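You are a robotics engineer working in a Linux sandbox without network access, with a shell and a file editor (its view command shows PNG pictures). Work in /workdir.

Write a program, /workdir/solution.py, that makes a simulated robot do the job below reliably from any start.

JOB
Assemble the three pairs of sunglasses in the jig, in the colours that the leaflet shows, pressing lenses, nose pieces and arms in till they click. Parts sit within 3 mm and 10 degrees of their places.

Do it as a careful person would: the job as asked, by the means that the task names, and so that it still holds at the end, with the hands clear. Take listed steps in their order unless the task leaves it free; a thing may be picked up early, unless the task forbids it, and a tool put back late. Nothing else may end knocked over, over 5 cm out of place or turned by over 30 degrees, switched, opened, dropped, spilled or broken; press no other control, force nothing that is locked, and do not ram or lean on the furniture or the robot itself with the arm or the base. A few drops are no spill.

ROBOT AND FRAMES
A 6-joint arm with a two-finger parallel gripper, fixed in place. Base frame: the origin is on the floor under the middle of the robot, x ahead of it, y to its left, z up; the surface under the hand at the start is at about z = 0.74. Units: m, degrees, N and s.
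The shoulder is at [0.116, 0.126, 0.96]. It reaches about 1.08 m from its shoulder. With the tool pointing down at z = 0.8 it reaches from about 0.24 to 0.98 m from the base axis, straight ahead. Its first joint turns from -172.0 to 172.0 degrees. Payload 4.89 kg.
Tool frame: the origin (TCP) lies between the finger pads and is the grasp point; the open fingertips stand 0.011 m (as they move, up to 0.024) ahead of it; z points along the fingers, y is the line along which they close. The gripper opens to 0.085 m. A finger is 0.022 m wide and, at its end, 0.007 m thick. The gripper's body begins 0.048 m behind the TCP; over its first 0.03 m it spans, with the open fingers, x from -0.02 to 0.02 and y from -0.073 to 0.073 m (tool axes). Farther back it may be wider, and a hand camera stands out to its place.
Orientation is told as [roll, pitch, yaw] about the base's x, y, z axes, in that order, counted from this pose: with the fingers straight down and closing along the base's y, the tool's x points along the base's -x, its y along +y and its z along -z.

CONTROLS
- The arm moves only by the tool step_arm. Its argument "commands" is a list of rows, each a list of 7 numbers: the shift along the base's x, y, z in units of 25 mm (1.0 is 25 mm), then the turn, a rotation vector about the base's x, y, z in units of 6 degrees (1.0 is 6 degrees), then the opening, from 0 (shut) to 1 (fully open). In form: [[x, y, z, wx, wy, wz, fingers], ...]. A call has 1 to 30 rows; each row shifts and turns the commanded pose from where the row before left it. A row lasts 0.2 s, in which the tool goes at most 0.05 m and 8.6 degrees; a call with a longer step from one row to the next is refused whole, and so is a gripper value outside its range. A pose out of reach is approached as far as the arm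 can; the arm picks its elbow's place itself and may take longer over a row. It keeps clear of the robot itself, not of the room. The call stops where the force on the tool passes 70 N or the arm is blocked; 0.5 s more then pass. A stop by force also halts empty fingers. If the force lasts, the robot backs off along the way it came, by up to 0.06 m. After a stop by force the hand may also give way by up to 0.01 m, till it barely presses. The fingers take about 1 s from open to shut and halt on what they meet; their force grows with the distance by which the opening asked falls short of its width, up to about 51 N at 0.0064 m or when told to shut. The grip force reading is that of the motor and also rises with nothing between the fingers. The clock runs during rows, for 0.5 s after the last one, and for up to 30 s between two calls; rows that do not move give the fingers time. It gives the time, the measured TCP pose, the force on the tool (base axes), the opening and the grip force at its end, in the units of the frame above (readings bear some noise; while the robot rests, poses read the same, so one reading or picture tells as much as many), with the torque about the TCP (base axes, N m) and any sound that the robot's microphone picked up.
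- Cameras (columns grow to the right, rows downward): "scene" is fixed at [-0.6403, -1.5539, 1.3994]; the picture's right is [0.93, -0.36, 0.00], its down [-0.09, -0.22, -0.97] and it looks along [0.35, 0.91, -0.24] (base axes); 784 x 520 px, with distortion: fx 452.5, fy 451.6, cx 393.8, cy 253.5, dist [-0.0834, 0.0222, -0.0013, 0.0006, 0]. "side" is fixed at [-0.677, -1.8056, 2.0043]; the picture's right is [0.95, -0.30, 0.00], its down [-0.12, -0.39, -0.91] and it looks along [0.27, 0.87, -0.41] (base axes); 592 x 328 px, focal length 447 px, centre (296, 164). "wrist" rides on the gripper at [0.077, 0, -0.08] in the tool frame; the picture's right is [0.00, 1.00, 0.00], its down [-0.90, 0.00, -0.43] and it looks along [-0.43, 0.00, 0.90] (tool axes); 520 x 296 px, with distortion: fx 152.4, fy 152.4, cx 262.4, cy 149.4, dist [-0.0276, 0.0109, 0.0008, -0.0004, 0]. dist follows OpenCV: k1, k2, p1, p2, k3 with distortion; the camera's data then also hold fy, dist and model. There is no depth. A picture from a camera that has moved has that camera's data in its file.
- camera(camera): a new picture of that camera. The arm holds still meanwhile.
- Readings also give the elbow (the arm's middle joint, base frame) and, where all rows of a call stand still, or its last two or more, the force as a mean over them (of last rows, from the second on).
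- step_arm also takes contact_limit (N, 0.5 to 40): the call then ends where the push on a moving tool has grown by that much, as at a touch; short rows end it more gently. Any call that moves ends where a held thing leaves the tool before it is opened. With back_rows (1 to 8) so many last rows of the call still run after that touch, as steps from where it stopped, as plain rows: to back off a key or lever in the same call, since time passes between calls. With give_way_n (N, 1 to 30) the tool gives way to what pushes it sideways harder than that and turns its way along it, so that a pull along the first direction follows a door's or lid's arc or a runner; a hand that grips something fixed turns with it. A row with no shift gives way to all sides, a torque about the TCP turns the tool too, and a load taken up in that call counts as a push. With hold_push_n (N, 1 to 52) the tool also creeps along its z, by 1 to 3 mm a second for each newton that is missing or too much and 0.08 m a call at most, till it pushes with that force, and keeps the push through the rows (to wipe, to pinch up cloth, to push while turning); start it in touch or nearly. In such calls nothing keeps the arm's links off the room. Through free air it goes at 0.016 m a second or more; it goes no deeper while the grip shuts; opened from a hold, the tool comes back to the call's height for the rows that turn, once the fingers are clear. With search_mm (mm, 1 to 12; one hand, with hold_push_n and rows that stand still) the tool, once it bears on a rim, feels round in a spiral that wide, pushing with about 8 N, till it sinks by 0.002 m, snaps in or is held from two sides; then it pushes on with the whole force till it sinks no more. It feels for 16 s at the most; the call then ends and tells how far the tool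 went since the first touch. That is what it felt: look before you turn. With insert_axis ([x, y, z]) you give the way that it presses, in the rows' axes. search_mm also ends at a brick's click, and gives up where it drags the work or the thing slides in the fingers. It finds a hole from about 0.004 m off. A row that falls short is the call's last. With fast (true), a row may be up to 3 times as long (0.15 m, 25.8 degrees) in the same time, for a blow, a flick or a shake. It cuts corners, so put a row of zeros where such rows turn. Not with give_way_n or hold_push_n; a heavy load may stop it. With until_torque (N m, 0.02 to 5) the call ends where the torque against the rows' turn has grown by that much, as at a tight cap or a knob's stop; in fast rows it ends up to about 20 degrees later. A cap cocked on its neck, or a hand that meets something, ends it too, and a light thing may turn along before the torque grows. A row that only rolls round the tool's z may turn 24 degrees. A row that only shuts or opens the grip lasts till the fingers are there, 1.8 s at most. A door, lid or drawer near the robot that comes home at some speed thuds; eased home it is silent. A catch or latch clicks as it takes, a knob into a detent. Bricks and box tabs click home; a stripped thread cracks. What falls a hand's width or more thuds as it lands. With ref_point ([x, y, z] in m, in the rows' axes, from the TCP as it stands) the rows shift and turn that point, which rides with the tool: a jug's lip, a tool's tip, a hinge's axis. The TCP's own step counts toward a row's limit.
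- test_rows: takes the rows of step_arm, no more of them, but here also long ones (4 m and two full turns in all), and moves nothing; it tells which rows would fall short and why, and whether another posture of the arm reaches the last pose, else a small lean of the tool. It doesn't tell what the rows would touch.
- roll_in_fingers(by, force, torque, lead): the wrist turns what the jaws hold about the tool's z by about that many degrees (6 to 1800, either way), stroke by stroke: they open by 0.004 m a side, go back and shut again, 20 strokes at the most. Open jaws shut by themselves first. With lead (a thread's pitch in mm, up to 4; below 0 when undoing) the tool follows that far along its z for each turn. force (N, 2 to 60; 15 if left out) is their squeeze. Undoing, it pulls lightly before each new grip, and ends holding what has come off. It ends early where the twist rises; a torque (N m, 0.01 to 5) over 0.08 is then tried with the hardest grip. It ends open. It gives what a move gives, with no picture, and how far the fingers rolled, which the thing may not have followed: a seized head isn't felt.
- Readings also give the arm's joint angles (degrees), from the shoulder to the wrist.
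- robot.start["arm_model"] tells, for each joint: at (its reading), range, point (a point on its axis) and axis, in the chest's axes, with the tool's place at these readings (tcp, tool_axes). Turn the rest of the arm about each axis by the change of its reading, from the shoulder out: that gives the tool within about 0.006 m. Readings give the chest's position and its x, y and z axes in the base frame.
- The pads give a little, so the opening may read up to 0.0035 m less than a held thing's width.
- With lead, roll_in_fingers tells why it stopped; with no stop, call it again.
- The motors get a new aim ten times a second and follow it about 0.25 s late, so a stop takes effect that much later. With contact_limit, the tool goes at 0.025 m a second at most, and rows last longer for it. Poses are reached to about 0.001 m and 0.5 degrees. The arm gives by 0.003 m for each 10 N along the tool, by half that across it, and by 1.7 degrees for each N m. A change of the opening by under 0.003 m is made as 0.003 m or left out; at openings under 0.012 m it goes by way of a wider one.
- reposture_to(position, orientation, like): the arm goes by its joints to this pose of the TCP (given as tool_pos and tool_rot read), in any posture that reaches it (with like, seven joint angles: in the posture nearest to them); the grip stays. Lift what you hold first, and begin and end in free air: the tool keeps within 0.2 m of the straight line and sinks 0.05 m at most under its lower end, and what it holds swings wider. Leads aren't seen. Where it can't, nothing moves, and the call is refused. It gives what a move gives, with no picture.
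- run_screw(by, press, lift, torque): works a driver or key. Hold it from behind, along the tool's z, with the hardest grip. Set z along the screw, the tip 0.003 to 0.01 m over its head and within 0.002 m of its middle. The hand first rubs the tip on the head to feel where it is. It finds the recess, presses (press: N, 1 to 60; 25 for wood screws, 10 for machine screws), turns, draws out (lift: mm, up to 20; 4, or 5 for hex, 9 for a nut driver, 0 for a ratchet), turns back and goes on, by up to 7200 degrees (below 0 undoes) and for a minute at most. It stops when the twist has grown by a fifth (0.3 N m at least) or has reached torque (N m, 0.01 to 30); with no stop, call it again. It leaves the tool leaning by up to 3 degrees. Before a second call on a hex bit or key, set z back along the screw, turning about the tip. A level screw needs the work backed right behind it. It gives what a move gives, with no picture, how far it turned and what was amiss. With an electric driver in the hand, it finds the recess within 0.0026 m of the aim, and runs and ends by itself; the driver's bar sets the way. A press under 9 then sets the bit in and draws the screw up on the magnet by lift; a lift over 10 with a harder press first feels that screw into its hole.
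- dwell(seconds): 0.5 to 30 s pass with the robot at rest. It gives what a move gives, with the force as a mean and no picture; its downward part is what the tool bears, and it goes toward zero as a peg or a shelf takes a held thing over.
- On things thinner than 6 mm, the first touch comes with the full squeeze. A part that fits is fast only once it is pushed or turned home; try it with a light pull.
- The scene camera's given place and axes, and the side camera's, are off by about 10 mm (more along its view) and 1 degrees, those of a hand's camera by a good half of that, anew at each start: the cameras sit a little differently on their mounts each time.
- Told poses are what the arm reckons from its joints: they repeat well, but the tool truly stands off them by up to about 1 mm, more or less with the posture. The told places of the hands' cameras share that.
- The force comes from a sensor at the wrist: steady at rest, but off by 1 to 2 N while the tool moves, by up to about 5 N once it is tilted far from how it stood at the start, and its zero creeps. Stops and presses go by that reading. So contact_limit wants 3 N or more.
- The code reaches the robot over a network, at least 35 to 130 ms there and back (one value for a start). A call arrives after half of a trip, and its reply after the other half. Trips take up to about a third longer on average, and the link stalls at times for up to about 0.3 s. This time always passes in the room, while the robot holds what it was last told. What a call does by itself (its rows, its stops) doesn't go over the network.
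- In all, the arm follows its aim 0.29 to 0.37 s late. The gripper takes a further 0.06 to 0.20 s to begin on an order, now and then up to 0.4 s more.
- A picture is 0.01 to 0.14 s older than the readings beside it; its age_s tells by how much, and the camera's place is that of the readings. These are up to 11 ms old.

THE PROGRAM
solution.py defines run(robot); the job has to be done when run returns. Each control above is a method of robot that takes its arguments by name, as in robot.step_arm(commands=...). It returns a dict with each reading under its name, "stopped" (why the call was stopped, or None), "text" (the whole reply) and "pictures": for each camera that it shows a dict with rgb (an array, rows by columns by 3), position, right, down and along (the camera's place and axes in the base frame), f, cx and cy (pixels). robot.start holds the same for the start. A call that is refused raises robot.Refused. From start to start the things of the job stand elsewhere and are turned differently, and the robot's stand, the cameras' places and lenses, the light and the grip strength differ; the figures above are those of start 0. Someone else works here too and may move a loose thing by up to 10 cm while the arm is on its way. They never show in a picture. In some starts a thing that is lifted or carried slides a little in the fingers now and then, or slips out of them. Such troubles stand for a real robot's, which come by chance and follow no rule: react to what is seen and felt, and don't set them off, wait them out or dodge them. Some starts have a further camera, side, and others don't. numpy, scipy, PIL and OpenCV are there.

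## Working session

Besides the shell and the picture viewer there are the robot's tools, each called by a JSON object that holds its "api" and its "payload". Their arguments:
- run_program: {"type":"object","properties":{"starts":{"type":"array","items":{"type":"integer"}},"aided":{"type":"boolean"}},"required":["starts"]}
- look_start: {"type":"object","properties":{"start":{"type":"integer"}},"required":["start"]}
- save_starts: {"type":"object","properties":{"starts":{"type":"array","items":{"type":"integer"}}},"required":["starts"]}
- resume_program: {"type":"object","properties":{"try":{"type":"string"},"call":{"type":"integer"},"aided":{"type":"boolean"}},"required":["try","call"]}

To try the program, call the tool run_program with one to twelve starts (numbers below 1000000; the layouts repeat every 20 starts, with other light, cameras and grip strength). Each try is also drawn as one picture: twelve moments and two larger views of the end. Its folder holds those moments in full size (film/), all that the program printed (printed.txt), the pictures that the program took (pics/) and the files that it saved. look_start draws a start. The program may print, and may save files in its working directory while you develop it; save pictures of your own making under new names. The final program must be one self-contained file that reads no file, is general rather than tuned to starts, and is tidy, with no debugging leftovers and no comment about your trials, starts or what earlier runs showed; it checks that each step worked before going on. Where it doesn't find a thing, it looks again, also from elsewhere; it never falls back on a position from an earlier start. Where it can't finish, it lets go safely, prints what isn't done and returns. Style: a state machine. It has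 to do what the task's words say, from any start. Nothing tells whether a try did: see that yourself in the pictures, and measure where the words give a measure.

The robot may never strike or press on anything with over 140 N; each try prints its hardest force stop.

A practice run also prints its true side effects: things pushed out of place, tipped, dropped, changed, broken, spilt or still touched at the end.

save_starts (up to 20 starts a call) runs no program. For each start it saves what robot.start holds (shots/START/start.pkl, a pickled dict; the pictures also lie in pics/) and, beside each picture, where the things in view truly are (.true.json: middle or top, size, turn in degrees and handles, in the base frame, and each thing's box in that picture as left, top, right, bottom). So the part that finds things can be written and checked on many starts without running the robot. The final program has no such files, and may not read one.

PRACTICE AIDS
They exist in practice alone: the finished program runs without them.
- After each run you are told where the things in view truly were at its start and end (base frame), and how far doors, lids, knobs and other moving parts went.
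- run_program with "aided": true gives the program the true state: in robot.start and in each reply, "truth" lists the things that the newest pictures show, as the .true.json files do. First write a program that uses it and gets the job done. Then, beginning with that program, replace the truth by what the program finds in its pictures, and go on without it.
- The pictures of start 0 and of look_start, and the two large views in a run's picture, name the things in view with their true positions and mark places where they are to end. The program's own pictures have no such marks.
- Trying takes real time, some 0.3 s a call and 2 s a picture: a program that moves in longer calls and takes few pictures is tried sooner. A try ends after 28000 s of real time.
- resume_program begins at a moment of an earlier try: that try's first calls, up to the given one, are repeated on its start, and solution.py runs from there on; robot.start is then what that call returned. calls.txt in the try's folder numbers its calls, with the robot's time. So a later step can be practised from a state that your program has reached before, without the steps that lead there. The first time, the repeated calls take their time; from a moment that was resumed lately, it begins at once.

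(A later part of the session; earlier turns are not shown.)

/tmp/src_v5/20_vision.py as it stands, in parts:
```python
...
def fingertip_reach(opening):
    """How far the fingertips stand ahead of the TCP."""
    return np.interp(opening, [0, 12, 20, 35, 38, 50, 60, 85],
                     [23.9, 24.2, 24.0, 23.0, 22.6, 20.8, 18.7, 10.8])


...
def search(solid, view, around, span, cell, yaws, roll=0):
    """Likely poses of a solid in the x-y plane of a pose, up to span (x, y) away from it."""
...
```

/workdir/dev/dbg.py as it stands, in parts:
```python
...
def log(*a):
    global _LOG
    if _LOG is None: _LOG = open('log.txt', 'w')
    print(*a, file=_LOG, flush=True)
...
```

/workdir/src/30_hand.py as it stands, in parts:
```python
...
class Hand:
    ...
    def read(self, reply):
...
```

{"api": "run_program", "payload": {"starts": [330,331,332,333,334,335,336,337,338,339,340,341]}}

```text
start 330: the program ran to its end; ended at 821 s after 538 calls; force stops 0; side effects: none; picture: runs/070_start330/film.png
truly, at the start (base frame, m): black frame middle [0.77, 0.223, 0.747], turned -179.0 degrees; red frame middle [0.54, 0.039, 0.747], turned -150.0 degrees; white frame middle [0.714, 0.069, 0.747], turned 175.0 degrees; green lens middle [0.557, -0.364, 0.763], turned -84.0 degrees; green lens middle [0.655, -0.442, 0.763], turned -89.0 degrees; brown lens middle [0.595, -0.448, 0.749], turned -98.0 degrees; brown lens middle [0.735, -0.372, 0.763], turned -90.0 degrees; blue lens middle [0.649, -0.374, 0.763], turned -95.0 degrees; blue lens middle [0.735, -0.437, 0.763], turned -90.0 degrees; nose piece middle [0.612, 0.213, 0.745], turned -114.0 degrees; nose piece middle [0.462, 0.211, 0.745], turned -8.0 degrees; nose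 piece middle [0.515, 0.146, 0.745], turned 45.0 degrees; black arm middle [0.71, -0.561, 0.814], turned 0.0 degrees; black arm middle [0.59, -0.561, 0.814], turned 0.0 degrees; red arm middle [0.55, -0.561, 0.814], turned 0.0 degrees; red arm middle [0.67, -0.561, 0.814], turned 0.0 degrees
truly, at the end (base frame, m): black frame middle [0.739, -0.17, 0.757], turned -90.0 degrees; red frame middle [0.655, -0.17, 0.757], turned -90.0 degrees; white frame middle [0.57, -0.17, 0.757], turned -90.0 degrees; green lens middle [0.739, -0.204, 0.754], turned -88.0 degrees; green lens middle [0.739, -0.136, 0.754], turned -87.0 degrees; brown lens middle [0.655, -0.136, 0.754], turned -92.0 degrees; brown lens middle [0.655, -0.204, 0.754], turned -90.0 degrees; blue lens middle [0.57, -0.136, 0.754], turned -88.0 degrees; blue lens middle [0.57, -0.204, 0.754], turned -92.0 degrees; black arm middle [0.71, -0.561, 0.814], turned 0.0 degrees; black arm middle [0.59, -0.561, 0.814], turned 0.0 degrees; red arm middle [0.55, -0.561, 0.814], turned 0.0 degrees; red arm middle [0.67, -0.561, 0.814], turned 0.0 degrees; white arm middle [0.63, -0.561, 0.814], turned 0.0 degrees; white arm middle [0.75, -0.561, 0.814], turned 0.0 degrees; sunglasses leaflet middle [0.89, -0.202, 0.873], turned -95.0 degrees

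start 331: the program ran to its end; ended at 811 s after 538 calls; force stops 1, the hardest at 70 N; side effects: none; picture: runs/070_start331/film.png
truly, at the start (base frame, m): black frame middle [0.563, 0.101, 0.747], turned 165.0 degrees; red frame middle [0.552, 0.269, 0.747], turned -53.0 degrees; white frame middle [0.737, -0.027, 0.747], turned -161.0 degrees; green lens middle [0.515, -0.373, 0.763], turned -90.0 degrees; green lens middle [0.6, -0.437, 0.763], turned -90.0 degrees; brown lens middle [0.511, -0.444, 0.763], turned -93.0 degrees; brown lens middle [0.68, -0.362, 0.763], turned -84.0 degrees; blue lens middle [0.619, -0.361, 0.758], turned -85.0 degrees; blue lens middle [0.678, -0.445, 0.763], turned -91.0 degrees; nose piece middle [0.492, 0.021, 0.745], turned 149.0 degrees; nose piece middle [0.422, -0.099, 0.745], turned 65.0 degrees; nose piece middle [0.857, 0.045, 0.745], turned -52.0 degrees; black arm middle [0.66, -0.561, 0.814], turned 0.0 degrees; black arm middle [0.54, -0.561, 0.814], turned 0.0 degrees; red arm middle [0.5, -0.561, 0.814], turned 0.0 degrees; red arm middle [0.62, -0.561, 0.814], turned 0.0 degrees
truly, at the end (base frame, m): black frame middle [0.69, -0.17, 0.757], turned -90.0 degrees; red frame middle [0.605, -0.17, 0.757], turned -89.0 degrees; white frame middle [0.52, -0.171, 0.757], turned -89.0 degrees; green lens middle [0.69, -0.136, 0.754], turned -92.0 degrees; green lens middle [0.69, -0.204, 0.754], turned -88.0 degrees; brown lens middle [0.605, -0.204, 0.754], turned -92.0 degrees; brown lens middle [0.604, -0.136, 0.754], turned -90.0 degrees; blue lens middle [0.521, -0.205, 0.754], turned -91.0 degrees; blue lens middle [0.519, -0.137, 0.754], turned -87.0 degrees; nose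 piece middle [0.492, 0.021, 0.745], turned 149.0 degrees; nose piece middle [0.422, -0.099, 0.745], turned 65.0 degrees; black arm middle [0.66, -0.561, 0.814], turned 0.0 degrees; black arm middle [0.54, -0.561, 0.814], turned 0.0 degrees; red arm middle [0.5, -0.561, 0.814], turned 0.0 degrees; red arm middle [0.62, -0.561, 0.814], turned 0.0 degrees; white arm middle [0.58, -0.561, 0.814], turned 0.0 degrees

start 332: the program ran to its end; ended at 852 s after 574 calls; force stops 2, the hardest at 70 N; side effects: none; picture: runs/070_start332/film.png
truly, at the start (base frame, m): black frame middle [0.744, 0.279, 0.747], turned 94.0 degrees; red frame middle [0.613, 0.208, 0.747], turned -54.0 degrees; white frame middle [0.905, 0.173, 0.747], turned -161.0 degrees; green lens middle [0.61, -0.317, 0.763], turned -93.0 degrees; green lens middle [0.7, -0.388, 0.763], turned -90.0 degrees; brown lens middle [0.617, -0.394, 0.763], turned -94.0 degrees; brown lens middle [0.785, -0.323, 0.763], turned -90.0 degrees; blue lens middle [0.7, -0.323, 0.763], turned -90.0 degrees; blue lens middle [0.778, -0.399, 0.763], turned -86.0 degrees; nose piece middle [0.619, 0.018, 0.745], turned -92.0 degrees; nose piece middle [0.86, -0.094, 0.745], turned -88.0 degrees; nose piece middle [0.721, 0.025, 0.745], turned -152.0 degrees; black arm middle [0.76, -0.511, 0.814], turned 0.0 degrees; black arm middle [0.64, -0.511, 0.814], turned 0.0 degrees; red arm middle [0.6, -0.511, 0.814], turned 0.0 degrees; red arm middle [0.72, -0.511, 0.814], turned 0.0 degrees
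truly, at the end (base frame, m): black frame middle [0.79, -0.121, 0.757], turned -90.0 degrees; red frame middle [0.705, -0.121, 0.757], turned -89.0 degrees; white frame middle [0.62, -0.121, 0.757], turned -89.0 degrees; green lens middle [0.79, -0.155, 0.754], turned -90.0 degrees; green lens middle [0.791, -0.087, 0.754], turned -88.0 degrees; brown lens middle [0.705, -0.087, 0.754], turned -87.0 degrees; brown lens middle [0.705, -0.155, 0.754], turned -87.0 degrees; blue lens middle [0.619, -0.087, 0.754], turned -89.0 degrees; blue lens middle [0.621, -0.155, 0.754], turned -86.0 degrees; nose piece middle [0.619, 0.018, 0.745], turned -92.0 degrees; nose piece middle [0.721, 0.025, 0.745], turned -152.0 degrees; black arm middle [0.76, -0.511, 0.814], turned 0.0 degrees; black arm middle [0.64, -0.511, 0.814], turned 0.0 degrees; red arm middle [0.6, -0.511, 0.814], turned 0.0 degrees; red arm middle [0.72, -0.511, 0.814], turned 0.0 degrees; white arm middle [0.68, -0.511, 0.814], turned 0.0 degrees

start 333: the program ran to its end; ended at 910 s after 600 calls; force stops 2, the hardest at 120 N; side effects: none; picture: runs/070_start333/film.png
truly, at the start (base frame, m): black frame middle [0.559, 0.198, 0.747], turned -172.0 degrees; red frame middle [0.519, -0.016, 0.747], turned 58.0 degrees; white frame middle [0.801, 0.153, 0.747], turned -20.0 degrees; green lens middle [0.565, -0.323, 0.763], turned -90.0 degrees; green lens middle [0.651, -0.394, 0.763], turned -92.0 degrees; brown lens middle [0.555, -0.397, 0.763], turned -87.0 degrees; brown lens middle [0.735, -0.322, 0.763], turned -90.0 degrees; blue lens middle [0.65, -0.322, 0.763], turned -90.0 degrees; blue lens middle [0.734, -0.401, 0.763], turned -90.0 degrees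; nose piece middle [0.8, 0.297, 0.745], turned -92.0 degrees; nose piece middle [0.564, 0.353, 0.745], turned -101.0 degrees; nose piece middle [0.63, 0.293, 0.745], turned 157.0 degrees; black arm middle [0.71, -0.511, 0.814], turned 0.0 degrees; black arm middle [0.59, -0.511, 0.814], turned 0.0 degrees; red arm middle [0.55, -0.511, 0.814], turned 0.0 degrees; red arm middle [0.67, -0.511, 0.814], turned 0.0 degrees
truly, at the end (base frame, m): black frame middle [0.739, -0.121, 0.757], turned -90.0 degrees; red frame middle [0.654, -0.12, 0.757], turned -90.0 degrees; white frame middle [0.57, -0.12, 0.757], turned -90.0 degrees; green lens middle [0.739, -0.155, 0.754], turned -92.0 degrees; brown lens middle [0.655, -0.154, 0.754], turned -89.0 degrees; brown lens middle [0.654, -0.086, 0.754], turned -87.0 degrees; blue lens middle [0.57, -0.086, 0.754], turned -88.0 degrees; blue lens middle [0.57, -0.154, 0.754], turned -92.0 degrees; black arm middle [0.71, -0.511, 0.814], turned 0.0 degrees; black arm middle [0.59, -0.511, 0.814], turned 0.0 degrees; red arm middle [0.55, -0.511, 0.814], turned 0.0 degrees; red arm middle [0.67, -0.511, 0.814], turned 0.0 degrees; white arm middle [0.63, -0.511, 0.814], turned 0.0 degrees; white arm middle [0.75, -0.511, 0.814], turned 0.0 degrees; sunglasses leaflet middle [0.965, -0.249, 0.873], turned -95.0 degrees

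start 334: the program ran to its end; ended at 972 s after 588 calls; force stops 2, the hardest at 70 N; side effects: none; picture: runs/070_start334/film.png
truly, at the start (base frame, m): black frame middle [0.586, 0.478, 0.747], turned -155.0 degrees; red frame middle [0.828, 0.28, 0.747], turned -18.0 degrees; white frame middle [0.593, 0.146, 0.747], turned 76.0 degrees; green lens middle [0.615, -0.223, 0.763], turned -90.0 degrees; green lens middle [0.675, -0.298, 0.757], turned -89.0 degrees; brown lens middle [0.615, -0.288, 0.763], turned -90.0 degrees; brown lens middle [0.779, -0.213, 0.763], turned -87.0 degrees; blue lens middle [0.695, -0.223, 0.763], turned -80.0 degrees; blue lens middle [0.753, -0.297, 0.749], turned -86.0 degrees; nose piece middle [0.853, 0.086, 0.745], turned 29.0 degrees; nose piece middle [0.543, 0.362, 0.745], turned 107.0 degrees; nose piece middle [0.513, 0.072, 0.745], turned 82.0 degrees; black arm middle [0.76, -0.411, 0.814], turned 0.0 degrees; black arm middle [0.64, -0.411, 0.814], turned 0.0 degrees; red arm middle [0.6, -0.411, 0.814], turned 0.0 degrees; red arm middle [0.72, -0.411, 0.814], turned 0.0 degrees
truly, at the end (base frame, m): black frame middle [0.789, -0.02, 0.757], turned -90.0 degrees; red frame middle [0.705, -0.02, 0.757], turned -90.0 degrees; white frame middle [0.62, -0.02, 0.757], turned -89.0 degrees; green lens middle [0.789, 0.014, 0.754], turned -92.0 degrees; green lens middle [0.79, -0.054, 0.754], turned -92.0 degrees; brown lens middle [0.705, -0.054, 0.754], turned -87.0 degrees; brown lens middle [0.705, 0.014, 0.754], turned -90.0 degrees; blue lens middle [0.62, 0.014, 0.754], turned -88.0 degrees; blue lens middle [0.62, -0.054, 0.754], turned -87.0 degrees; black arm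 middle [0.76, -0.411, 0.814], turned 0.0 degrees; black arm middle [0.64, -0.411, 0.814], turned 0.0 degrees; red arm middle [0.6, -0.411, 0.814], turned 0.0 degrees; red arm middle [0.72, -0.411, 0.814], turned 0.0 degrees; white arm middle [0.68, -0.411, 0.814], turned 0.0 degrees; white arm middle [0.8, -0.411, 0.814], turned 0.0 degrees; sunglasses leaflet middle [1.049, -0.05, 0.873], turned -89.0 degrees

start 335: the program ran to its end; ended at 782 s after 500 calls; force stops 0; side effects: none; picture: runs/070_start335/film.png
truly, at the start (base frame, m): black frame middle [0.596, 0.123, 0.747], turned 178.0 degrees; red frame middle [0.642, 0.503, 0.747], turned -135.0 degrees; white frame middle [0.793, 0.223, 0.747], turned -109.0 degrees; green lens middle [0.515, -0.222, 0.763], turned -90.0 degrees; green lens middle [0.576, -0.297, 0.757], turned -90.0 degrees; brown lens middle [0.515, -0.296, 0.763], turned -80.0 degrees; brown lens middle [0.685, -0.222, 0.763], turned -90.0 degrees; blue lens middle [0.596, -0.219, 0.763], turned -96.0 degrees; blue lens middle [0.685, -0.287, 0.763], turned -90.0 degrees; nose piece middle [0.549, 0.271, 0.745], turned -28.0 degrees; nose piece middle [0.62, 0.321, 0.745], turned 114.0 degrees; nose piece middle [0.414, 0.174, 0.745], turned -158.0 degrees; black arm middle [0.66, -0.411, 0.814], turned 0.0 degrees; black arm middle [0.54, -0.411, 0.814], turned 0.0 degrees; red arm middle [0.5, -0.411, 0.814], turned 0.0 degrees; red arm middle [0.62, -0.411, 0.814], turned 0.0 degrees
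truly, at the end (base frame, m): black frame middle [0.689, -0.021, 0.757], turned -90.0 degrees; red frame middle [0.605, -0.02, 0.757], turned -90.0 degrees; white frame middle [0.519, -0.021, 0.757], turned -90.0 degrees; green lens middle [0.69, 0.013, 0.754], turned -92.0 degrees; green lens middle [0.689, -0.055, 0.754], turned -92.0 degrees; brown lens middle [0.605, 0.014, 0.754], turned -88.0 degrees; brown lens middle [0.605, -0.054, 0.754], turned -88.0 degrees; blue lens middle [0.519, 0.013, 0.754], turned -92.0 degrees; blue lens middle [0.52, -0.055, 0.754], turned -87.0 degrees; black arm middle [0.66, -0.411, 0.814], turned 0.0 degrees; black arm middle [0.54, -0.411, 0.814], turned 0.0 degrees; red arm middle [0.5, -0.411, 0.814], turned 0.0 degrees; red arm middle [0.62, -0.411, 0.814], turned 0.0 degrees; white arm middle [0.58, -0.411, 0.814], turned 0.0 degrees; white arm middle [0.7, -0.411, 0.814], turned 0.0 degrees; sunglasses leaflet middle [0.826, -0.148, 0.873], turned -93.0 degrees

start 336: the program ran to its end; ended at 840 s after 543 calls; force stops 1, the hardest at 70 N; side effects: none; picture: runs/070_start336/film.png
truly, at the start (base frame, m): black frame middle [0.71, 0.105, 0.747], turned 92.0 degrees; red frame middle [0.629, 0.104, 0.747], turned -83.0 degrees; white frame middle [0.8, 0.279, 0.747], turned -131.0 degrees; green lens middle [0.615, -0.323, 0.763], turned -90.0 degrees; green lens middle [0.707, -0.395, 0.763], turned -77.0 degrees; brown lens middle [0.619, -0.397, 0.763], turned -90.0 degrees; brown lens middle [0.787, -0.319, 0.763], turned -95.0 degrees; blue lens middle [0.703, -0.312, 0.763], turned -97.0 degrees; blue lens middle [0.785, -0.39, 0.763], turned -94.0 degrees; nose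 piece middle [0.528, 0.104, 0.745], turned -63.0 degrees; nose piece middle [0.504, 0.178, 0.745], turned -31.0 degrees; nose piece middle [0.546, -0.1, 0.745], turned -117.0 degrees; black arm middle [0.76, -0.511, 0.814], turned 0.0 degrees; black arm middle [0.64, -0.511, 0.814], turned 0.0 degrees; red arm middle [0.6, -0.511, 0.814], turned 0.0 degrees; red arm middle [0.72, -0.511, 0.814], turned 0.0 degrees
truly, at the end (base frame, m): black frame middle [0.789, -0.121, 0.757], turned -90.0 degrees; red frame middle [0.705, -0.121, 0.757], turned -90.0 degrees; white frame middle [0.619, -0.12, 0.757], turned -90.0 degrees; green lens middle [0.789, -0.087, 0.754], turned -92.0 degrees; green lens middle [0.789, -0.155, 0.754], turned -89.0 degrees; brown lens middle [0.705, -0.155, 0.754], turned -90.0 degrees; brown lens middle [0.705, -0.087, 0.754], turned -92.0 degrees; blue lens middle [0.62, -0.154, 0.754], turned -87.0 degrees; blue lens middle [0.619, -0.086, 0.754], turned -92.0 degrees; nose piece middle [0.546, -0.1, 0.745], turned -117.0 degrees; black arm middle [0.76, -0.511, 0.814], turned 0.0 degrees; black arm middle [0.64, -0.511, 0.814], turned 0.0 degrees; red arm middle [0.6, -0.511, 0.814], turned 0.0 degrees; red arm middle [0.72, -0.511, 0.814], turned 0.0 degrees; white arm middle [0.68, -0.511, 0.814], turned 0.0 degrees; white arm middle [0.8, -0.511, 0.814], turned 0.0 degrees

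start 337: the program ran to its end; ended at 819 s after 539 calls; force stops 0; side effects: none; picture: runs/070_start337/film.png
truly, at the start (base frame, m): black frame middle [0.793, 0.077, 0.747], turned -40.0 degrees; red frame middle [0.612, 0.28, 0.747], turned -31.0 degrees; white frame middle [0.872, -0.184, 0.747], turned 77.0 degrees; green lens middle [0.61, -0.365, 0.763], turned -87.0 degrees; green lens middle [0.691, -0.449, 0.762], turned -88.0 degrees; brown lens middle [0.616, -0.436, 0.763], turned -83.0 degrees; brown lens middle [0.787, -0.369, 0.763], turned -90.0 degrees; blue lens middle [0.693, -0.361, 0.763], turned -96.0 degrees; blue lens middle [0.78, -0.447, 0.763], turned -83.0 degrees; nose piece middle [0.687, 0.038, 0.745], turned -10.0 degrees; nose piece middle [0.637, -0.006, 0.745], turned 75.0 degrees; nose piece middle [0.662, 0.121, 0.745], turned -21.0 degrees; black arm middle [0.76, -0.561, 0.814], turned 0.0 degrees; black arm middle [0.64, -0.561, 0.814], turned 0.0 degrees; red arm middle [0.6, -0.561, 0.814], turned 0.0 degrees; red arm middle [0.72, -0.561, 0.814], turned 0.0 degrees
truly, at the end (base frame, m): black frame middle [0.789, -0.169, 0.757], turned -90.0 degrees; red frame middle [0.705, -0.17, 0.757], turned -89.0 degrees; white frame middle [0.62, -0.17, 0.757], turned -89.0 degrees; green lens middle [0.789, -0.135, 0.754], turned -92.0 degrees; green lens middle [0.79, -0.203, 0.754], turned -88.0 degrees; brown lens middle [0.704, -0.136, 0.754], turned -90.0 degrees; brown lens middle [0.705, -0.204, 0.754], turned -92.0 degrees; blue lens middle [0.62, -0.204, 0.754], turned -92.0 degrees; blue lens middle [0.619, -0.136, 0.754], turned -92.0 degrees; black arm middle [0.76, -0.561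, 0.814], turned 0.0 degrees; black arm middle [0.64, -0.561, 0.814], turned 0.0 degrees; red arm middle [0.6, -0.561, 0.814], turned 0.0 degrees; red arm middle [0.72, -0.561, 0.814], turned 0.0 degrees; white arm middle [0.68, -0.561, 0.814], turned 0.0 degrees; white arm middle [0.8, -0.561, 0.814], turned 0.0 degrees; sunglasses leaflet middle [1.067, -0.115, 0.873], turned -96.0 degrees

start 338: the program ran to its end; ended at 1075 s after 668 calls; force stops 1, the hardest at 126 N; side effects: none; picture: runs/070_start338/film.png
truly, at the start (base frame, m): black frame middle [0.617, 0.235, 0.747], turned -77.0 degrees; red frame middle [0.474, 0.212, 0.747], turned -35.0 degrees; white frame middle [0.745, 0.114, 0.747], turned -172.0 degrees; green lens middle [0.515, -0.223, 0.763], turned -90.0 degrees; green lens middle [0.6, -0.288, 0.763], turned -90.0 degrees; brown lens middle [0.511, -0.291, 0.763], turned -85.0 degrees; brown lens middle [0.685, -0.223, 0.763], turned -90.0 degrees; blue lens middle [0.574, -0.21, 0.757], turned -97.0 degrees; blue lens middle [0.685, -0.288, 0.763], turned -90.0 degrees; nose piece middle [0.513, 0.402, 0.745], turned 42.0 degrees; nose piece middle [0.469, -0.008, 0.745], turned 4.0 degrees; nose piece middle [0.655, 0.392, 0.745], turned 72.0 degrees; black arm middle [0.66, -0.411, 0.814], turned 0.0 degrees; black arm middle [0.54, -0.411, 0.814], turned 0.0 degrees; red arm middle [0.5, -0.411, 0.814], turned 0.0 degrees; red arm middle [0.62, -0.411, 0.814], turned 0.0 degrees
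truly, at the end (base frame, m): black frame middle [0.689, -0.021, 0.757], turned -90.0 degrees; red frame middle [0.605, -0.02, 0.757], turned -90.0 degrees; white frame middle [0.519, -0.02, 0.757], turned -90.0 degrees; green lens middle [0.69, -0.055, 0.754], turned -87.0 degrees; green lens middle [0.689, 0.013, 0.754], turned -92.0 degrees; brown lens middle [0.605, -0.054, 0.754], turned -88.0 degrees; brown lens middle [0.605, 0.014, 0.754], turned -89.0 degrees; blue lens middle [0.519, -0.054, 0.754], turned -90.0 degrees; blue lens middle [0.519, 0.014, 0.754], turned -88.0 degrees; nose piece middle [0.472, 0.008, 0.745], turned -16.0 degrees; black arm middle [0.66, -0.411, 0.814], turned 0.0 degrees; black arm middle [0.54, -0.411, 0.814], turned 0.0 degrees; red arm middle [0.5, -0.411, 0.814], turned 0.0 degrees; red arm middle [0.62, -0.411, 0.814], turned 0.0 degrees; white arm middle [0.58, -0.411, 0.814], turned 0.0 degrees; white arm middle [0.7, -0.411, 0.814], turned 0.0 degrees
863s review blue lens of pair 1: it doesn't lie in its seat
886s locate blue lens of pair 1: it is no longer where it was
945s pick blue lens of pair 1: a move was stopped: stopped in row 2: the held thing left the tool; th

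start 339: the program ran to its end; ended at 877 s after 543 calls; force stops 2, the hardest at 70 N; side effects: none; picture: runs/070_start339/film.png
truly, at the start (base frame, m): black frame middle [0.837, 0.405, 0.747], turned -74.0 degrees; red frame middle [0.622, 0.162, 0.747], turned 6.0 degrees; white frame middle [0.658, 0.09, 0.747], turned 180.0 degrees; green lens middle [0.673, -0.263, 0.763], turned -85.0 degrees; green lens middle [0.741, -0.346, 0.763], turned -81.0 degrees; brown lens middle [0.67, -0.341, 0.763], turned -96.0 degrees; brown lens middle [0.835, -0.273, 0.763], turned -90.0 degrees; blue lens middle [0.746, -0.277, 0.763], turned -85.0 degrees; blue lens middle [0.835, -0.338, 0.763], turned -90.0 degrees; nose piece middle [0.764, 0.246, 0.745], turned -117.0 degrees; nose piece middle [0.808, 0.287, 0.745], turned -167.0 degrees; black arm middle [0.81, -0.461, 0.814], turned 0.0 degrees; black arm middle [0.69, -0.461, 0.814], turned 0.0 degrees; red arm middle [0.65, -0.461, 0.814], turned 0.0 degrees; red arm middle [0.77, -0.461, 0.814], turned 0.0 degrees; white arm middle [0.73, -0.461, 0.814], turned 0.0 degrees
truly, at the end (base frame, m): black frame middle [0.84, -0.071, 0.757], turned -90.0 degrees; red frame middle [0.755, -0.07, 0.757], turned -90.0 degrees; white frame middle [0.67, -0.07, 0.757], turned -90.0 degrees; green lens middle [0.84, -0.037, 0.754], turned -90.0 degrees; green lens middle [0.84, -0.105, 0.754], turned -89.0 degrees; brown lens middle [0.755, -0.104, 0.754], turned -92.0 degrees; brown lens middle [0.754, -0.036, 0.754], turned -88.0 degrees; blue lens middle [0.671, -0.104, 0.754], turned -88.0 degrees; blue lens middle [0.67, -0.036, 0.754], turned -91.0 degrees; nose piece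 middle [0.915, 0.132, 0.745], turned 49.0 degrees; black arm middle [0.81, -0.461, 0.814], turned 0.0 degrees; black arm middle [0.69, -0.461, 0.814], turned 0.0 degrees; red arm middle [0.65, -0.461, 0.814], turned 0.0 degrees; red arm middle [0.77, -0.461, 0.814], turned 0.0 degrees; white arm middle [0.73, -0.461, 0.814], turned 0.0 degrees; white arm middle [0.85, -0.461, 0.814], turned 0.0 degrees

start 340: the program ran to its end; ended at 852 s after 529 calls; force stops 1, the hardest at 70 N; side effects: none; picture: runs/070_start340/film.png
truly, at the start (base frame, m): black frame middle [0.517, 0.097, 0.747], turned -91.0 degrees; red frame middle [0.656, 0.114, 0.747], turned 25.0 degrees; white frame middle [0.851, 0.084, 0.747], turned 99.0 degrees; green lens middle [0.647, -0.308, 0.749], turned -90.0 degrees; green lens middle [0.702, -0.392, 0.763], turned -93.0 degrees; brown lens middle [0.616, -0.396, 0.763], turned -97.0 degrees; brown lens middle [0.785, -0.322, 0.763], turned -90.0 degrees; blue lens middle [0.708, -0.315, 0.763], turned -98.0 degrees; blue lens middle [0.789, -0.388, 0.763], turned -88.0 degrees; nose piece middle [0.629, 0.316, 0.745], turned 172.0 degrees; nose piece middle [0.61, 0.367, 0.745], turned -48.0 degrees; black arm middle [0.76, -0.511, 0.814], turned 0.0 degrees; black arm middle [0.64, -0.511, 0.814], turned 0.0 degrees; red arm middle [0.6, -0.511, 0.814], turned 0.0 degrees; red arm middle [0.72, -0.511, 0.814], turned 0.0 degrees; white arm middle [0.68, -0.511, 0.814], turned 0.0 degrees
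truly, at the end (base frame, m): black frame middle [0.79, -0.119, 0.757], turned -91.0 degrees; red frame middle [0.705, -0.119, 0.757], turned -90.0 degrees; white frame middle [0.619, -0.12, 0.757], turned -90.0 degrees; green lens middle [0.79, -0.153, 0.754], turned -93.0 degrees; green lens middle [0.791, -0.085, 0.754], turned -91.0 degrees; brown lens middle [0.705, -0.153, 0.754], turned -92.0 degrees; brown lens middle [0.705, -0.085, 0.754], turned -88.0 degrees; blue lens middle [0.619, -0.086, 0.754], turned -89.0 degrees; blue lens middle [0.619, -0.154, 0.754], turned -89.0 degrees; black arm middle [0.76, -0.511, 0.814], turned 0.0 degrees; black arm middle [0.64, -0.511, 0.814], turned 0.0 degrees; red arm middle [0.6, -0.511, 0.814], turned 0.0 degrees; red arm middle [0.72, -0.511, 0.814], turned 0.0 degrees; white arm middle [0.68, -0.511, 0.814], turned 0.0 degrees; white arm middle [0.8, -0.511, 0.814], turned 0.0 degrees; sunglasses leaflet middle [1.084, -0.111, 0.873], turned -84.0 degrees

start 341: the program ran to its end; ended at 879 s after 573 calls; force stops 0; side effects: none; picture: runs/070_start341/film.png
truly, at the start (base frame, m): black frame middle [0.696, 0.133, 0.747], turned -93.0 degrees; red frame middle [0.588, 0.257, 0.747], turned 52.0 degrees; white frame middle [0.924, 0.099, 0.747], turned 21.0 degrees; green lens middle [0.665, -0.273, 0.763], turned -90.0 degrees; green lens middle [0.75, -0.338, 0.763], turned -90.0 degrees; brown lens middle [0.658, -0.349, 0.763], turned -89.0 degrees; brown lens middle [0.83, -0.26, 0.762], turned -91.0 degrees; blue lens middle [0.75, -0.273, 0.763], turned -90.0 degrees; blue lens middle [0.835, -0.345, 0.763], turned -97.0 degrees; nose piece middle [0.78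, 0.107, 0.745], turned -4.0 degrees; nose piece middle [0.577, 0.113, 0.745], turned 56.0 degrees; nose piece middle [0.794, 0.272, 0.745], turned 122.0 degrees; black arm middle [0.81, -0.461, 0.814], turned 0.0 degrees; black arm middle [0.69, -0.461, 0.814], turned 0.0 degrees; red arm middle [0.65, -0.461, 0.814], turned 0.0 degrees; red arm middle [0.77, -0.461, 0.814], turned 0.0 degrees
truly, at the end (base frame, m): black frame middle [0.84, -0.07, 0.757], turned -90.0 degrees; red frame middle [0.755, -0.071, 0.757], turned -89.0 degrees; white frame middle [0.67, -0.071, 0.757], turned -90.0 degrees; green lens middle [0.84, -0.036, 0.754], turned -92.0 degrees; green lens middle [0.84, -0.104, 0.754], turned -92.0 degrees; brown lens middle [0.755, -0.105, 0.754], turned -92.0 degrees; brown lens middle [0.755, -0.037, 0.754], turned -88.0 degrees; blue lens middle [0.67, -0.105, 0.754], turned -89.0 degrees; blue lens middle [0.67, -0.037, 0.754], turned -88.0 degrees; nose piece middle [0.78, 0.107, 0.745], turned -4.0 degrees; black arm middle [0.81, -0.461, 0.814], turned 0.0 degrees; black arm middle [0.69, -0.461, 0.814], turned 0.0 degrees; red arm middle [0.65, -0.461, 0.814], turned 0.0 degrees; red arm middle [0.77, -0.461, 0.814], turned 0.0 degrees; white arm middle [0.73, -0.461, 0.814], turned 0.0 degrees; white arm middle [0.85, -0.461, 0.814], turned 0.0 degrees
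```

```bash
cd /workdir && cat > dev/stress.py <<'E'
import glob,re,sys,collections
out=collections.defaultdict(list)
for f in sorted(glob.glob(f'runs/{sys.argv[1]}/log.txt')):
    run=f.split('/')[1][-3:]; cur=None
    for l in open(f):
        if 'VARIANT' in l:
            cur=[run+' '+l.split(None,2)[2].strip()]; out[l.split()[1]].append(cur); z0=None; inpress=False; continue
        if cur is None: continue
        if l.startswith('['):
            inpress='] press' in l
            if '] nudge' in l: cur.append('N')
            if inpress: cur.append('P'); z0=None
            if '] check' in l: cur=None
            continue
        m=re.search(r'lies #\d+ \[(.*?)\] (\S+)',l)
        if m: cur.append(f"({','.join(m[1].split())},{m[2]})")
        if not inpress: continue
        m=re.search(r'feel True \[\s*\S+\s+\S+\s+(\S+?)\s*\].*miss \[\s*\S+\s+\S+\s+(\S+?)\s*\]',l)
        if m: z0=float(m[1]); cur.append('h'+m[2])
        m=re.search(r'bear z(\S+) F(\S+) o(\S+)',l)
        if m and len(sys.argv)>2: cur.append(f"{m[2]}@{z0-float(m[1]):.1f}")
        if 'heard: snap' in l: cur.append('*')
        m=re.search(r'limit at (\d+)',l)
        if m: cur.append('!!'+m[1])
for v in sorted(out):
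    print(v,len(out[v]),'stops',[x for c in out[v] for x in c if x.startswith('!!')])
    for c in out[v]: print('  ',*c)
E
python dev/stress.py '070*' v
```

```text
A 12 stops ['!!70', '!!70', '!!120', '!!70', '!!126', '!!70']
   330 [-0.7  0.2  7.5] (0.2,-0.8,3.5) P h2.2 4@0.1 8@0.2 12@0.3 16@0.4 20@0.5 22@0.6 26@0.6 30@0.7 34@0.8 * 37@2.1 2@0.9
   331 [ 1.  -0.7 -5.9] (-3.4,-9.8,-5.1) N (0.5,-1.5,8.9) P h4. 0@1.7 7@2.2 11@2.2 17@2.4 22@2.4 27@2.4 32@2.5 37@2.6 43@2.6 * !!70 3@2.9 4@3.0
   332 [-1.4 -0.5 -7.6] (0.4,-2.5,-7.2) P h3.8 4@0.4 8@0.7 10@0.6 14@1.0 17@1.1 21@1.2 25@1.3 29@1.4 34@0.7 37@0.8 40@0.8 !!70 4@1.7 3@1.5 (-0.8,-0.3,4.2) N (0.6,0.2,-3.5) P h2.2 4@0.2 8@0.3 12@0.4 16@0.5 19@0.6 22@0.6 25@0.7 29@1.0 * 32@1.7 2@1.2
   333 [-1.2  0.6  8.1] (-1.9,-1.4,6.0) P h4. 6@0.9 9@1.2 14@1.2 18@1.5 21@1.5 25@1.7 30@2.2 35@2.3 40@2.4 * !!120 2@2.3 4@2.0 (0.1,0.4,-3.2) N (-0.7,0.6,-1.4) P h2. 6@0.1 11@0.3 16@0.4 21@0.5 24@0.4 28@0.5 33@0.5 38@0.6 43@0.5 48@0.6 * !!70 6@0.9 5@1.0
   334 [-1.4  0.3 -5.3] (-1.4,0.2,-1.5) P h1.9 5@0.2 9@0.4 14@0.6 17@0.7 * 19@1.7 2@1.2
   335 [ 1.4 -1.   5.5] (-1.2,-3.7,-0.2) N (-1.9,0.8,-2.1) P h2. 5@0.2 10@0.3 15@0.5 18@0.5 23@0.6 28@0.8 * 30@2.2 4@1.4
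   336 [0.5 0.3 5.3] (0.8,-1.3,-4.1) P h2. 4@0.1 8@0.2 12@0.3 16@0.4 20@0.5 22@0.5 25@0.6 30@0.6 33@0.7 37@0.8 41@0.8 41@0.7 42@0.7 * 38@1.9 3@1.2
   337 [ 0.6  0.6 -5.4] (0.4,0.8,-5.5) P h2.2 4@0.1 9@0.3 13@0.4 17@0.5 20@0.5 25@0.8 28@0.8 32@0.9 36@0.9 39@2.7 40@0.9 39@0.9 * 38@1.9 2@1.2
   338 [-1.4 -0.9  6.5] (-0.8,0.4,3.0) P h3.8 5@0.4 10@0.7 14@0.8 18@1.0 23@1.1 28@1.6 * !!126 1@2.6 3@2.8
   339 [-1.4 -1.   7.3] (-0.6,0.6,-4.9) P h2.1 4@0.1 8@0.3 12@0.4 16@0.5 20@0.5 23@0.6 26@0.7 30@0.8 34@0.8 38@0.9 39@1.7 38@0.9 * !!70 3@1.0 3@1.1
   340 [ 0.3  0.1 -5.1] (0.6,-0.4,-2.0) P h2.1 4@0.1 9@0.2 12@0.4 16@0.5 18@0.4 22@0.6 26@0.6 30@0.7 * 32@1.7 3@1.2
   341 [0.2 0.4 5.9] (-0.7,0.9,1.1) P h2.3 4@0.2 8@0.3 13@0.5 17@0.7 19@0.7 24@0.9 28@1.1 * 31@2.0 1@1.4
B 19 stops ['!!70', '!!70', '!!70']
   330 [ 0.2 -0.2  5.2] (-1.1,-0.4,2.6) P h2.3 3@0.1 8@0.3 11@0.4 15@0.5 18@0.8 21@0.9 25@1.0 30@1.1 * 32@1.9 2@1.4
   330 [ 1.2  1.1 -7.1] (-0.5,-0.,-0.8) P h2.1 4@0.1 9@0.3 13@0.5 18@0.8 19@0.9 * 22@1.7 1@1.2
   331 [ 0.2  0.3 -6. ] (-0.5,0.2,-3.0) P h2.1 5@0.1 9@0.3 14@0.5 19@0.7 21@0.8 25@0.9 29@1.0 34@1.1 39@1.1 40@1.2 38@1.2 * 37@2.1 4@1.3
   331 [-0.2 -0.1  5.9] (0.,0.2,2.5) P h2.3 4@0.1 9@0.3 14@0.5 18@0.8 * 18@1.5 2@1.2
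   332 [0.3 0.1 6.9] (0.4,0.4,1.8) P h2.4 4@0.2 8@0.3 12@0.4 16@0.5 20@0.5 22@0.5 26@0.5 30@0.6 34@0.7 37@0.7 * 35@2.2 !!70 7@1.4
   332 [ 0.6  1.2 -7.6] (1.2,0.4,0.2) P h2.3 5@0.2 10@0.3 14@0.4 19@0.5 21@0.6 25@0.7 30@0.7 35@0.8 39@0.9 * 38@2.0 3@1.3
   333 [ 0.9 -0.3 -5.8] (-1.2,-0.6,0.7) P h2.2 6@0.2 9@0.3 14@0.5 18@0.9 20@0.9 24@1.1 * 27@2.0 4@1.3
   334 [-0.5 -0.9  6.5] (0.5,0.2,1.1) P h2. 5@0.2 10@0.4 15@0.5 17@0.5 22@0.6 26@0.6 30@0.7 35@0.8 40@0.8 * !!70 5@1.1 4@1.2
   334 [-0.4 -1.1 -5.8] (0.3,0.2,-3.2) P h2.4 4@0.2 8@0.3 12@0.5 16@0.8 19@0.9 22@1.0 26@1.0 30@1.1 34@1.2 38@1.2 37@1.3 37@1.3 * 36@2.0 2@1.4
   335 [0.6 0.6 5.8] (-0.9,0.4,2.0) P h1.9 6@0.1 11@0.3 16@0.5 18@0.5 24@0.6 29@0.7 34@0.8 39@0.9 * 37@2.0 3@1.2
   335 [ 0.1  0.6 -5.3] (0.4,-1.3,-2.6) P h2.1 4@0.2 9@0.4 13@0.5 16@0.5 20@0.6 * 23@1.8 2@1.5
   336 [-1.6  1.1 -8.7] (0.,1.,-6.3) P h2.2 5@0.2 10@0.3 14@0.5 17@0.7 22@0.8 26@0.9 31@1.0 35@1.2 40@1.2 39@1.2 39@1.2 * 37@2.3 3@1.2
   337 [0.8 0.6 8.9] (-1.,0.5,-1.9) P h2.3 4@0.2 8@0.3 13@0.4 17@0.7 19@0.8 23@1.0 * 26@1.9 1@1.3
   338 [ 0.6 -0.  -6.4] (0.7,0.,-5.1) P h2.2 4@0.1 9@0.2 14@0.4 18@0.5 21@0.5 24@0.6 29@0.7 33@0.7 37@0.8 38@1.0 38@1.0 * 34@1.9 2@1.2
   338 [-0.9  0.8 -7.1] (-1.4,6.9,-15.4) N (-3.,-3.7,-6.3) N (3.,-1.2,10.9) N (-0.2,0.7,-0.3) P h2.1 6@0.2 12@0.4 17@0.5 19@0.5 23@0.6 * 27@1.7 4@1.4
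   339 [-0.5  0.4 -7.6] (-0.2,1.3,-2.3) P h2.4 5@0.2 10@0.3 14@0.5 18@0.8 21@0.9 * 22@1.7 1@1.2
   340 [1.1 0.7 8.9] (-0.5,-0.,-2.6) P h2.2 5@0.2 10@0.3 15@0.5 17@0.5 22@0.9 26@1.0 * 30@1.9 3@1.4
   340 [-0.8 -0.   6.5] (-0.4,0.1,1.4) P h2.2 5@0.1 10@0.3 14@0.5 16@0.5 20@0.7 * !!70 5@1.0 4@1.1
   341 [-0.5 -1.1  9. ] (-1.2,-1.5,-0.4) P h2.3 4@0.2 9@0.3 13@0.5 18@0.8 20@0.9 24@1.1 * 27@2.0 3@1.5
C 21 stops ['!!70', '!!70']
   330 [-0.7 -0.1 -6.5] (0.2,0.1,-3.8) P h2.3 4@0.1 9@0.3 13@0.5 15@0.5 * 18@1.5 1@1.1
   330 [-0.6  0.9 -8.2] (-0.2,0.7,-2.3) P h2.3 4@0.2 9@0.3 14@0.5 18@0.6 21@0.7 * 24@1.7 1@1.2
   331 [-1.6  0.1 -6.5] (-0.6,0.1,-0.5) P h2.4 5@0.2 10@0.3 14@0.5 17@0.8 * 21@2.0 4@1.5
   331 [ 1.1 -0.3 -6.5] (-0.3,-0.7,-4.6) P h2.2 6@0.1 10@0.3 16@0.4 21@0.5 24@0.5 29@0.4 33@0.5 38@0.5 37@0.5 37@0.5 * 35@1.6 2@0.9
   332 [ 0.6 -0.7 -8.8] (-0.6,0.6,-2.4) P h2.4 5@0.2 10@0.3 15@0.5 19@0.7 21@0.7 26@0.9 * 29@1.6 3@1.4
   333 [ 1.2 -0.1 -7.1] (0.4,-0.7,-3.6) P h2. 6@0.2 10@0.3 14@0.5 18@0.5 20@0.5 24@0.6 28@0.7 32@0.7 36@0.8 40@0.8 40@0.8 39@0.8 * 38@1.7 3@1.0
   333 [-1.4  0.3 -6.8] (-0.5,-0.1,-6.3) P h2.3 6@0.1 12@0.3 16@0.4 18@0.5 24@0.5 28@0.5 33@0.6 37@0.7 42@0.7 42@0.7 42@0.8 * 40@1.8 3@1.1
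   334 [0.1 0.2 8.4] (1.1,0.6,2.6) P h2.3 4@0.1 9@0.2 13@0.3 18@0.4 22@0.5 24@0.5 28@0.7 33@0.7 37@0.8 41@0.8 * 39@1.8 !!70 4@1.3
   334 [ 0.7  0.4 -5.4] (0.7,-0.4,-2.5) P h2.3 4@0.2 8@0.3 12@0.4 16@0.5 20@0.5 22@0.6 26@0.8 * 29@1.7 2@0.9
   335 [ 0.4 -0.3  8.5] (-0.2,0.6,2.4) P h2.4 5@0.2 10@0.3 14@0.5 18@0.8 22@0.9 * 24@1.8 2@1.3
   336 [-0.8  0.8 -7.8] (-1.1,-1.3,-3.9) P h2.4 4@0.2 9@0.3 13@0.4 17@0.5 19@0.5 23@0.6 28@0.7 * !!70 6@1.2 3@1.2
   336 [0.7 0.9 8.2] (-1.,-0.6,2.7) P h2.1 4@0.2 9@0.3 14@0.5 18@0.5 21@0.5 25@0.6 30@0.7 35@0.7 39@0.8 * 37@1.3 1@1.0
   337 [ 1.4  1.2 -8. ] (-1.3,0.3,-4.1) P h2.4 6@0.2 9@0.3 15@0.5 19@0.7 22@0.8 26@0.9 30@1.0 36@1.1 * 38@1.9 1@1.2
   337 [ 0.5  0.7 -8.6] (-0.7,0.8,1.7) P h2.5 3@0.1 7@0.3 11@0.4 14@0.5 19@0.9 21@0.9 24@1.0 28@1.1 * 30@2.0 3@1.5
   338 [-1.2 -1.2  7.9] (-0.8,-0.,1.1) P h2.2 6@0.2 11@0.3 16@0.5 19@0.5 24@0.7 29@0.8 * 31@1.8 3@1.3
   339 [0.5 0.6 8.3] (-0.3,0.6,0.2) P h2.4 4@0.2 8@0.3 12@0.5 16@0.6 19@0.7 * 20@1.7 7@1.3
   339 [0.9 0.8 5.3] (-0.6,-0.4,2.3) P h2.3 4@0.1 8@0.2 11@0.3 15@0.4 18@0.5 20@0.6 23@0.6 27@0.7 30@0.9 * 32@1.7 2@1.2
   340 [-1.5  0.3  5.4] (-1.1,0.7,-0.0) P h2.4 5@0.1 9@0.2 14@0.4 19@0.8 21@0.9 26@1.0 30@1.1 * 33@2.0 4@1.5
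   340 [-1.5 -0.7 -7.6] (-0.9,0.3,-5.8) P h2.1 5@0.2 10@0.3 14@0.4 18@0.5 22@0.5 24@0.5 28@0.5 33@0.6 36@0.6 41@0.7 41@0.7 41@0.7 * 38@1.8 2@0.9
   341 [ 1.1  0.4 -8.9] (0.1,-0.,-2.8) P h2.6 3@0.2 7@0.3 11@0.4 14@0.6 16@0.6 * 17@1.7 1@1.4
   341 [0.4 0.  7.4] (3.,-13.9,-0.4) N (-0.,-8.5,-4.7) N (-1.,0.4,1.3) P h2.5 4@0.1 8@0.2 12@0.4 16@0.5 20@0.7 22@0.7 * 24@1.6 1@1.2
D 20 stops ['!!70']
   330 [ 1.2 -0.2  5.8] (-0.1,0.2,-5.6) N (-0.1,-0.1,-0.5) P h2.2 4@0.1 9@0.3 14@0.5 17@0.8 21@0.9 26@1.1 * 29@1.8 1@1.3
   331 [ 0.2  0.4 -8.6] (-0.5,-0.4,-1.7) P h2.2 5@0.1 10@0.3 14@0.5 18@0.7 20@0.8 * 22@1.7 2@1.2
   332 [ 1.6  0.2 -7.1] (-0.5,1.2,-6.1) N (-0.1,0.2,0.5) P h2.3 4@0.2 9@0.4 13@0.5 17@0.4 22@0.5 23@0.6 27@0.7 * 30@1.9 2@1.3
   332 [-0.5 -0.1 -6.6] (-0.2,0.1,0.3) P h2.3 4@0.2 9@0.4 13@0.5 17@0.5 19@0.7 * 21@1.8 2@1.3
   333 [ 0.1 -0.5 -7.2] (0.4,0.4,-6.5) N (-0.,0.3,1.3) P h1.9 6@0.1 10@0.3 14@0.4 19@0.5 24@0.4 26@0.4 30@0.5 35@0.6 39@0.6 44@0.7 * 42@2.0 4@1.5
   333 [-1.1 -0.8  7.6] (-1.4,-0.5,-0.8) P h1.9 6@0.1 10@0.3 14@0.4 18@0.4 21@0.4 25@0.6 * 28@1.8 3@1.3
   334 [ 1.  -0.  -8.9] (0.5,0.3,-4.4) N (-0.1,-0.2,-2.7) P h2.2 5@0.2 9@0.4 13@0.5 18@0.7 19@0.8 * 22@1.7 4@1.5
   335 [-1.4 -0.5 -7.3] (0.4,-0.4,-3.7) P h2.2 5@0.2 9@0.3 13@0.4 18@0.5 20@0.5 25@0.7 29@0.8 * 32@1.9 3@1.4
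   335 [ 1.3 -1.   8.9] (0.4,-0.1,0.5) P h2. 4@0.2 9@0.3 14@0.5 17@0.5 22@0.6 26@0.8 * 29@1.7 2@1.2
   336 [-0.3  1.  -7.4] (-0.,-0.1,-4.2) N (-0.7,-0.1,1.5) P h2.3 4@0.2 8@0.3 12@0.4 16@0.7 18@0.7 22@0.8 25@0.8 * 27@1.7 2@1.2
   336 [-0.7  0.5  5.6] (0.4,-0.4,-1.4) P h2.1 4@0.2 9@0.4 12@0.5 17@0.7 * 18@1.7 1@1.3
   337 [-0.6  1.2 -5.5] (-0.9,0.2,-3.5) P h2.3 5@0.1 9@0.3 13@0.4 17@0.5 18@0.5 22@0.8 27@0.9 30@1.0 34@1.1 38@1.1 37@1.1 37@1.2 * 34@1.8 2@1.1
   337 [ 1.4  0.3 -5.4] (-0.5,0.9,-2.8) P h2.3 4@0.2 10@0.3 14@0.4 16@0.5 20@0.7 25@0.8 30@0.9 34@1.0 38@1.1 39@1.1 38@1.1 * 36@2.1 1@1.2
   338 [-0.4  0.8  7.5] (0.7,-2.9,1.2) N (-0.7,-0.1,0.2) P h2.1 6@0.2 11@0.4 15@0.7 18@0.8 22@1.0 * 26@1.6 3@1.1
   338 [-1.4  0.3  7.8] (-0.4,-0.9,3.7) P h2.2 5@0.1 9@0.2 14@0.4 18@0.4 23@0.5 24@0.4 29@0.4 33@0.6 37@0.6 * 36@1.7 2@1.2
   339 [-0.6 -0.9  7.7] (1.,-0.1,2.4) P h2.2 5@0.1 10@0.2 14@0.4 18@0.6 20@0.8 * !!70 2@1.3 3@1.3
   339 [-0.  -0.2  5.1] (-1.1,-0.3,4.4) N (0.1,-0.3,0.3) P h2.1 3@0.2 8@0.3 11@0.4 15@0.5 17@0.5 20@0.6 24@0.7 28@0.8 31@0.9 * 34@1.9 2@1.1
   340 [ 1.2 -1.2  6.1] (2.9,-5.,3.8) N (0.1,1.5,-0.1) P h2. 5@0.1 8@0.2 12@0.3 16@0.5 18@0.5 22@0.3 26@0.5 29@0.7 * 32@1.7 3@1.1
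   341 [ 1.2 -0.8 -6.1] (-0.,-1.,-3.6) P h2.3 4@0.1 8@0.2 11@0.3 15@0.4 19@0.5 22@0.5 24@0.5 27@0.5 31@0.6 35@0.7 39@0.7 38@0.7 39@0.8 * 38@1.9 5@1.3
   341 [ 0.8 -1.  -5.2] (1.1,-1.3,-3.1) P h2.3 4@0.2 8@0.3 13@0.4 16@0.5 20@0.5 23@0.5 26@0.6 30@0.7 35@0.8 38@0.8 38@0.8 38@0.9 * 36@2.2 3@1.2
```

```bash
cd /workdir && export OMP_NUM_THREADS=1 OPENBLAS_NUM_THREADS=1 PYTHONPATH=$PYTHONPATH:dev:. && python - <<'E'
import glob,re,collections
import numpy as np, solution as S
print(S.LENS_OVER,S.fingertip_reach(22),S.fingertip_reach(0), 'pose-onto = h +',23.9-S.LENS_OVER-S.fingertip_reach(22), 'nose', 23.9-S.NOSE_HIGH-S.fingertip_reach(0))
for name in ('lens','nose'):
  rows=[]
  for f in sorted(glob.glob('runs/0[3-7]*/log.txt')):
    T=open(f).read().split('\n'); run=f.split('/')[1]
    idx=[i for i,l in enumerate(T) if l.startswith('[')]
    for i,j in zip(idx,idx[1:]):
        if '] press' not in T[i] or name not in T[i]: continue
        B='\n'.join(T[i:j])
        m=re.search(r'feel True .*miss \[\s*\S+\s+\S+\s+(\S+?)\s*\]',B)
        if not m: continue
        st=re.search(r'limit at (\d+)',B)
        rows.append((float(m[1]),run,T[i].split(']')[0],'snap' in B,int(st[1]) if st else 0, 'push' in B))
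  print(name,len(rows),sorted(collections.Counter(r[0] for r in rows).items()))
  med=np.median([r[0] for r in rows])
  for r in sorted(rows):
    if r[0]>med+0.65 or r[4]>70: print(r)
E
sed -n 296,325p src/40_kinds.py
```

```text
1.4 23.866666666666667 23.9 pose-onto = h + -1.3666666666666671 nose -9.0
lens 505 [(1.7, 1), (1.8, 7), (1.9, 16), (2.0, 76), (2.1, 124), (2.2, 129), (2.3, 94), (2.4, 32), (2.5, 8), (2.6, 3), (3.4, 1), (3.5, 1), (3.8, 2), (4.0, 2), (12.0, 3), (12.1, 4), (12.2, 2)]
(3.4, '062_start777007', '[976s c617', True, 0, True)
(3.5, '053_start127', '[468s c284', False, 0, True)
(3.8, '070_start332', '[578s c383', False, 70, True)
(3.8, '070_start338', '[572s c353', True, 126, True)
(4.0, '070_start331', '[477s c297', True, 70, True)
(4.0, '070_start333', '[446s c275', True, 120, True)
(12.0, '033_start17', '[2163s c1384', False, 0, False)
(12.0, '033_start17', '[2190s c1399', False, 0, False)
(12.0, '033_start17', '[2216s c1414', False, 0, False)
(12.1, '033_start17', '[2109s c1354', False, 0, False)
(12.1, '033_start17', '[2135s c1369', False, 0, False)
(12.1, '033_start17', '[2271s c1444', False, 0, False)
(12.1, '033_start17', '[2313s c1467', False, 0, False)
(12.2, '033_start17', '[2244s c1429', False, 0, False)
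(12.2, '033_start17', '[2341s c1482', False, 0, False)
nose 78 [(8.9, 1), (9.0, 2), (9.7, 1), (9.8, 1), (9.9, 6), (10.0, 21), (10.1, 20), (10.2, 16), (10.3, 7), (10.4, 3)]
        agreement, tinge = np.mean([shading(NOSE, seen.pose, view, bench.grey)
                                    for view in views], axis=0)
        return Sighting(seen.pose, seen.quality + 0.3 * (agreement - 0.8) - 4 * (tinge - 0.015))

    def grips(self, pose):
        """One that isn't right way up is taken by its ends and given a quarter turn at a time.

        One that stands on end has no grips, and so gets raked over.
        """
        if is_standing(pose):
            return
        roll = 90 * round(roll_of(pose) / 90)
        face, (_, y, z) = NOSE.rolled(roll), NOSE.middle
        bottom = z - (NOSE_WIDTH if roll % 180 else NOSE_HIGH) / 2
        for side, pitch in itertools.product(SIDES, (58, 52)):
            if abs(wrapped(roll + 90 * side)) < abs(roll):
                tool = pinch((-1.5 * side, y, bottom + 1.3), 90 - 90 * side, pitch, NOSE_LONG, -11)
                yield Grip(face @ tool, NOSE_LONG, NOSE_LONG + 10, (58 - pitch) / 3,
                           direct=False, lie=-roll - 90 * side)
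        if roll % 180:
            yield from self.edge_grips(pose, (-4, -10, 2))
            return
        for pitch, yaw, gap, along in itertools.product(
                (0, -12, -22), (90, -90), (11, 5), (0, 6, -6)):
            point = (0, -4, max(2.8, 1.0 + (11 - along) * sine(pitch)))
            yield Grip(face @ pinch(point, yaw, pitch, NOSE_WIDTH, along), NOSE_WIDTH,
                       NOSE_WIDTH + gap, 12 + point[2] - pitch - gap / 3 + abs(along) / 2,
                       direct=is_level(pose) and not pitch and not roll, lie=roll)
        for yaw, along in itertools.product((0, 180), (0, 5, -5)):
            yield Grip(face @ pinch((0, y, 2.8), yaw, 0, NOSE_LONG, along), NOSE_LONG,
```

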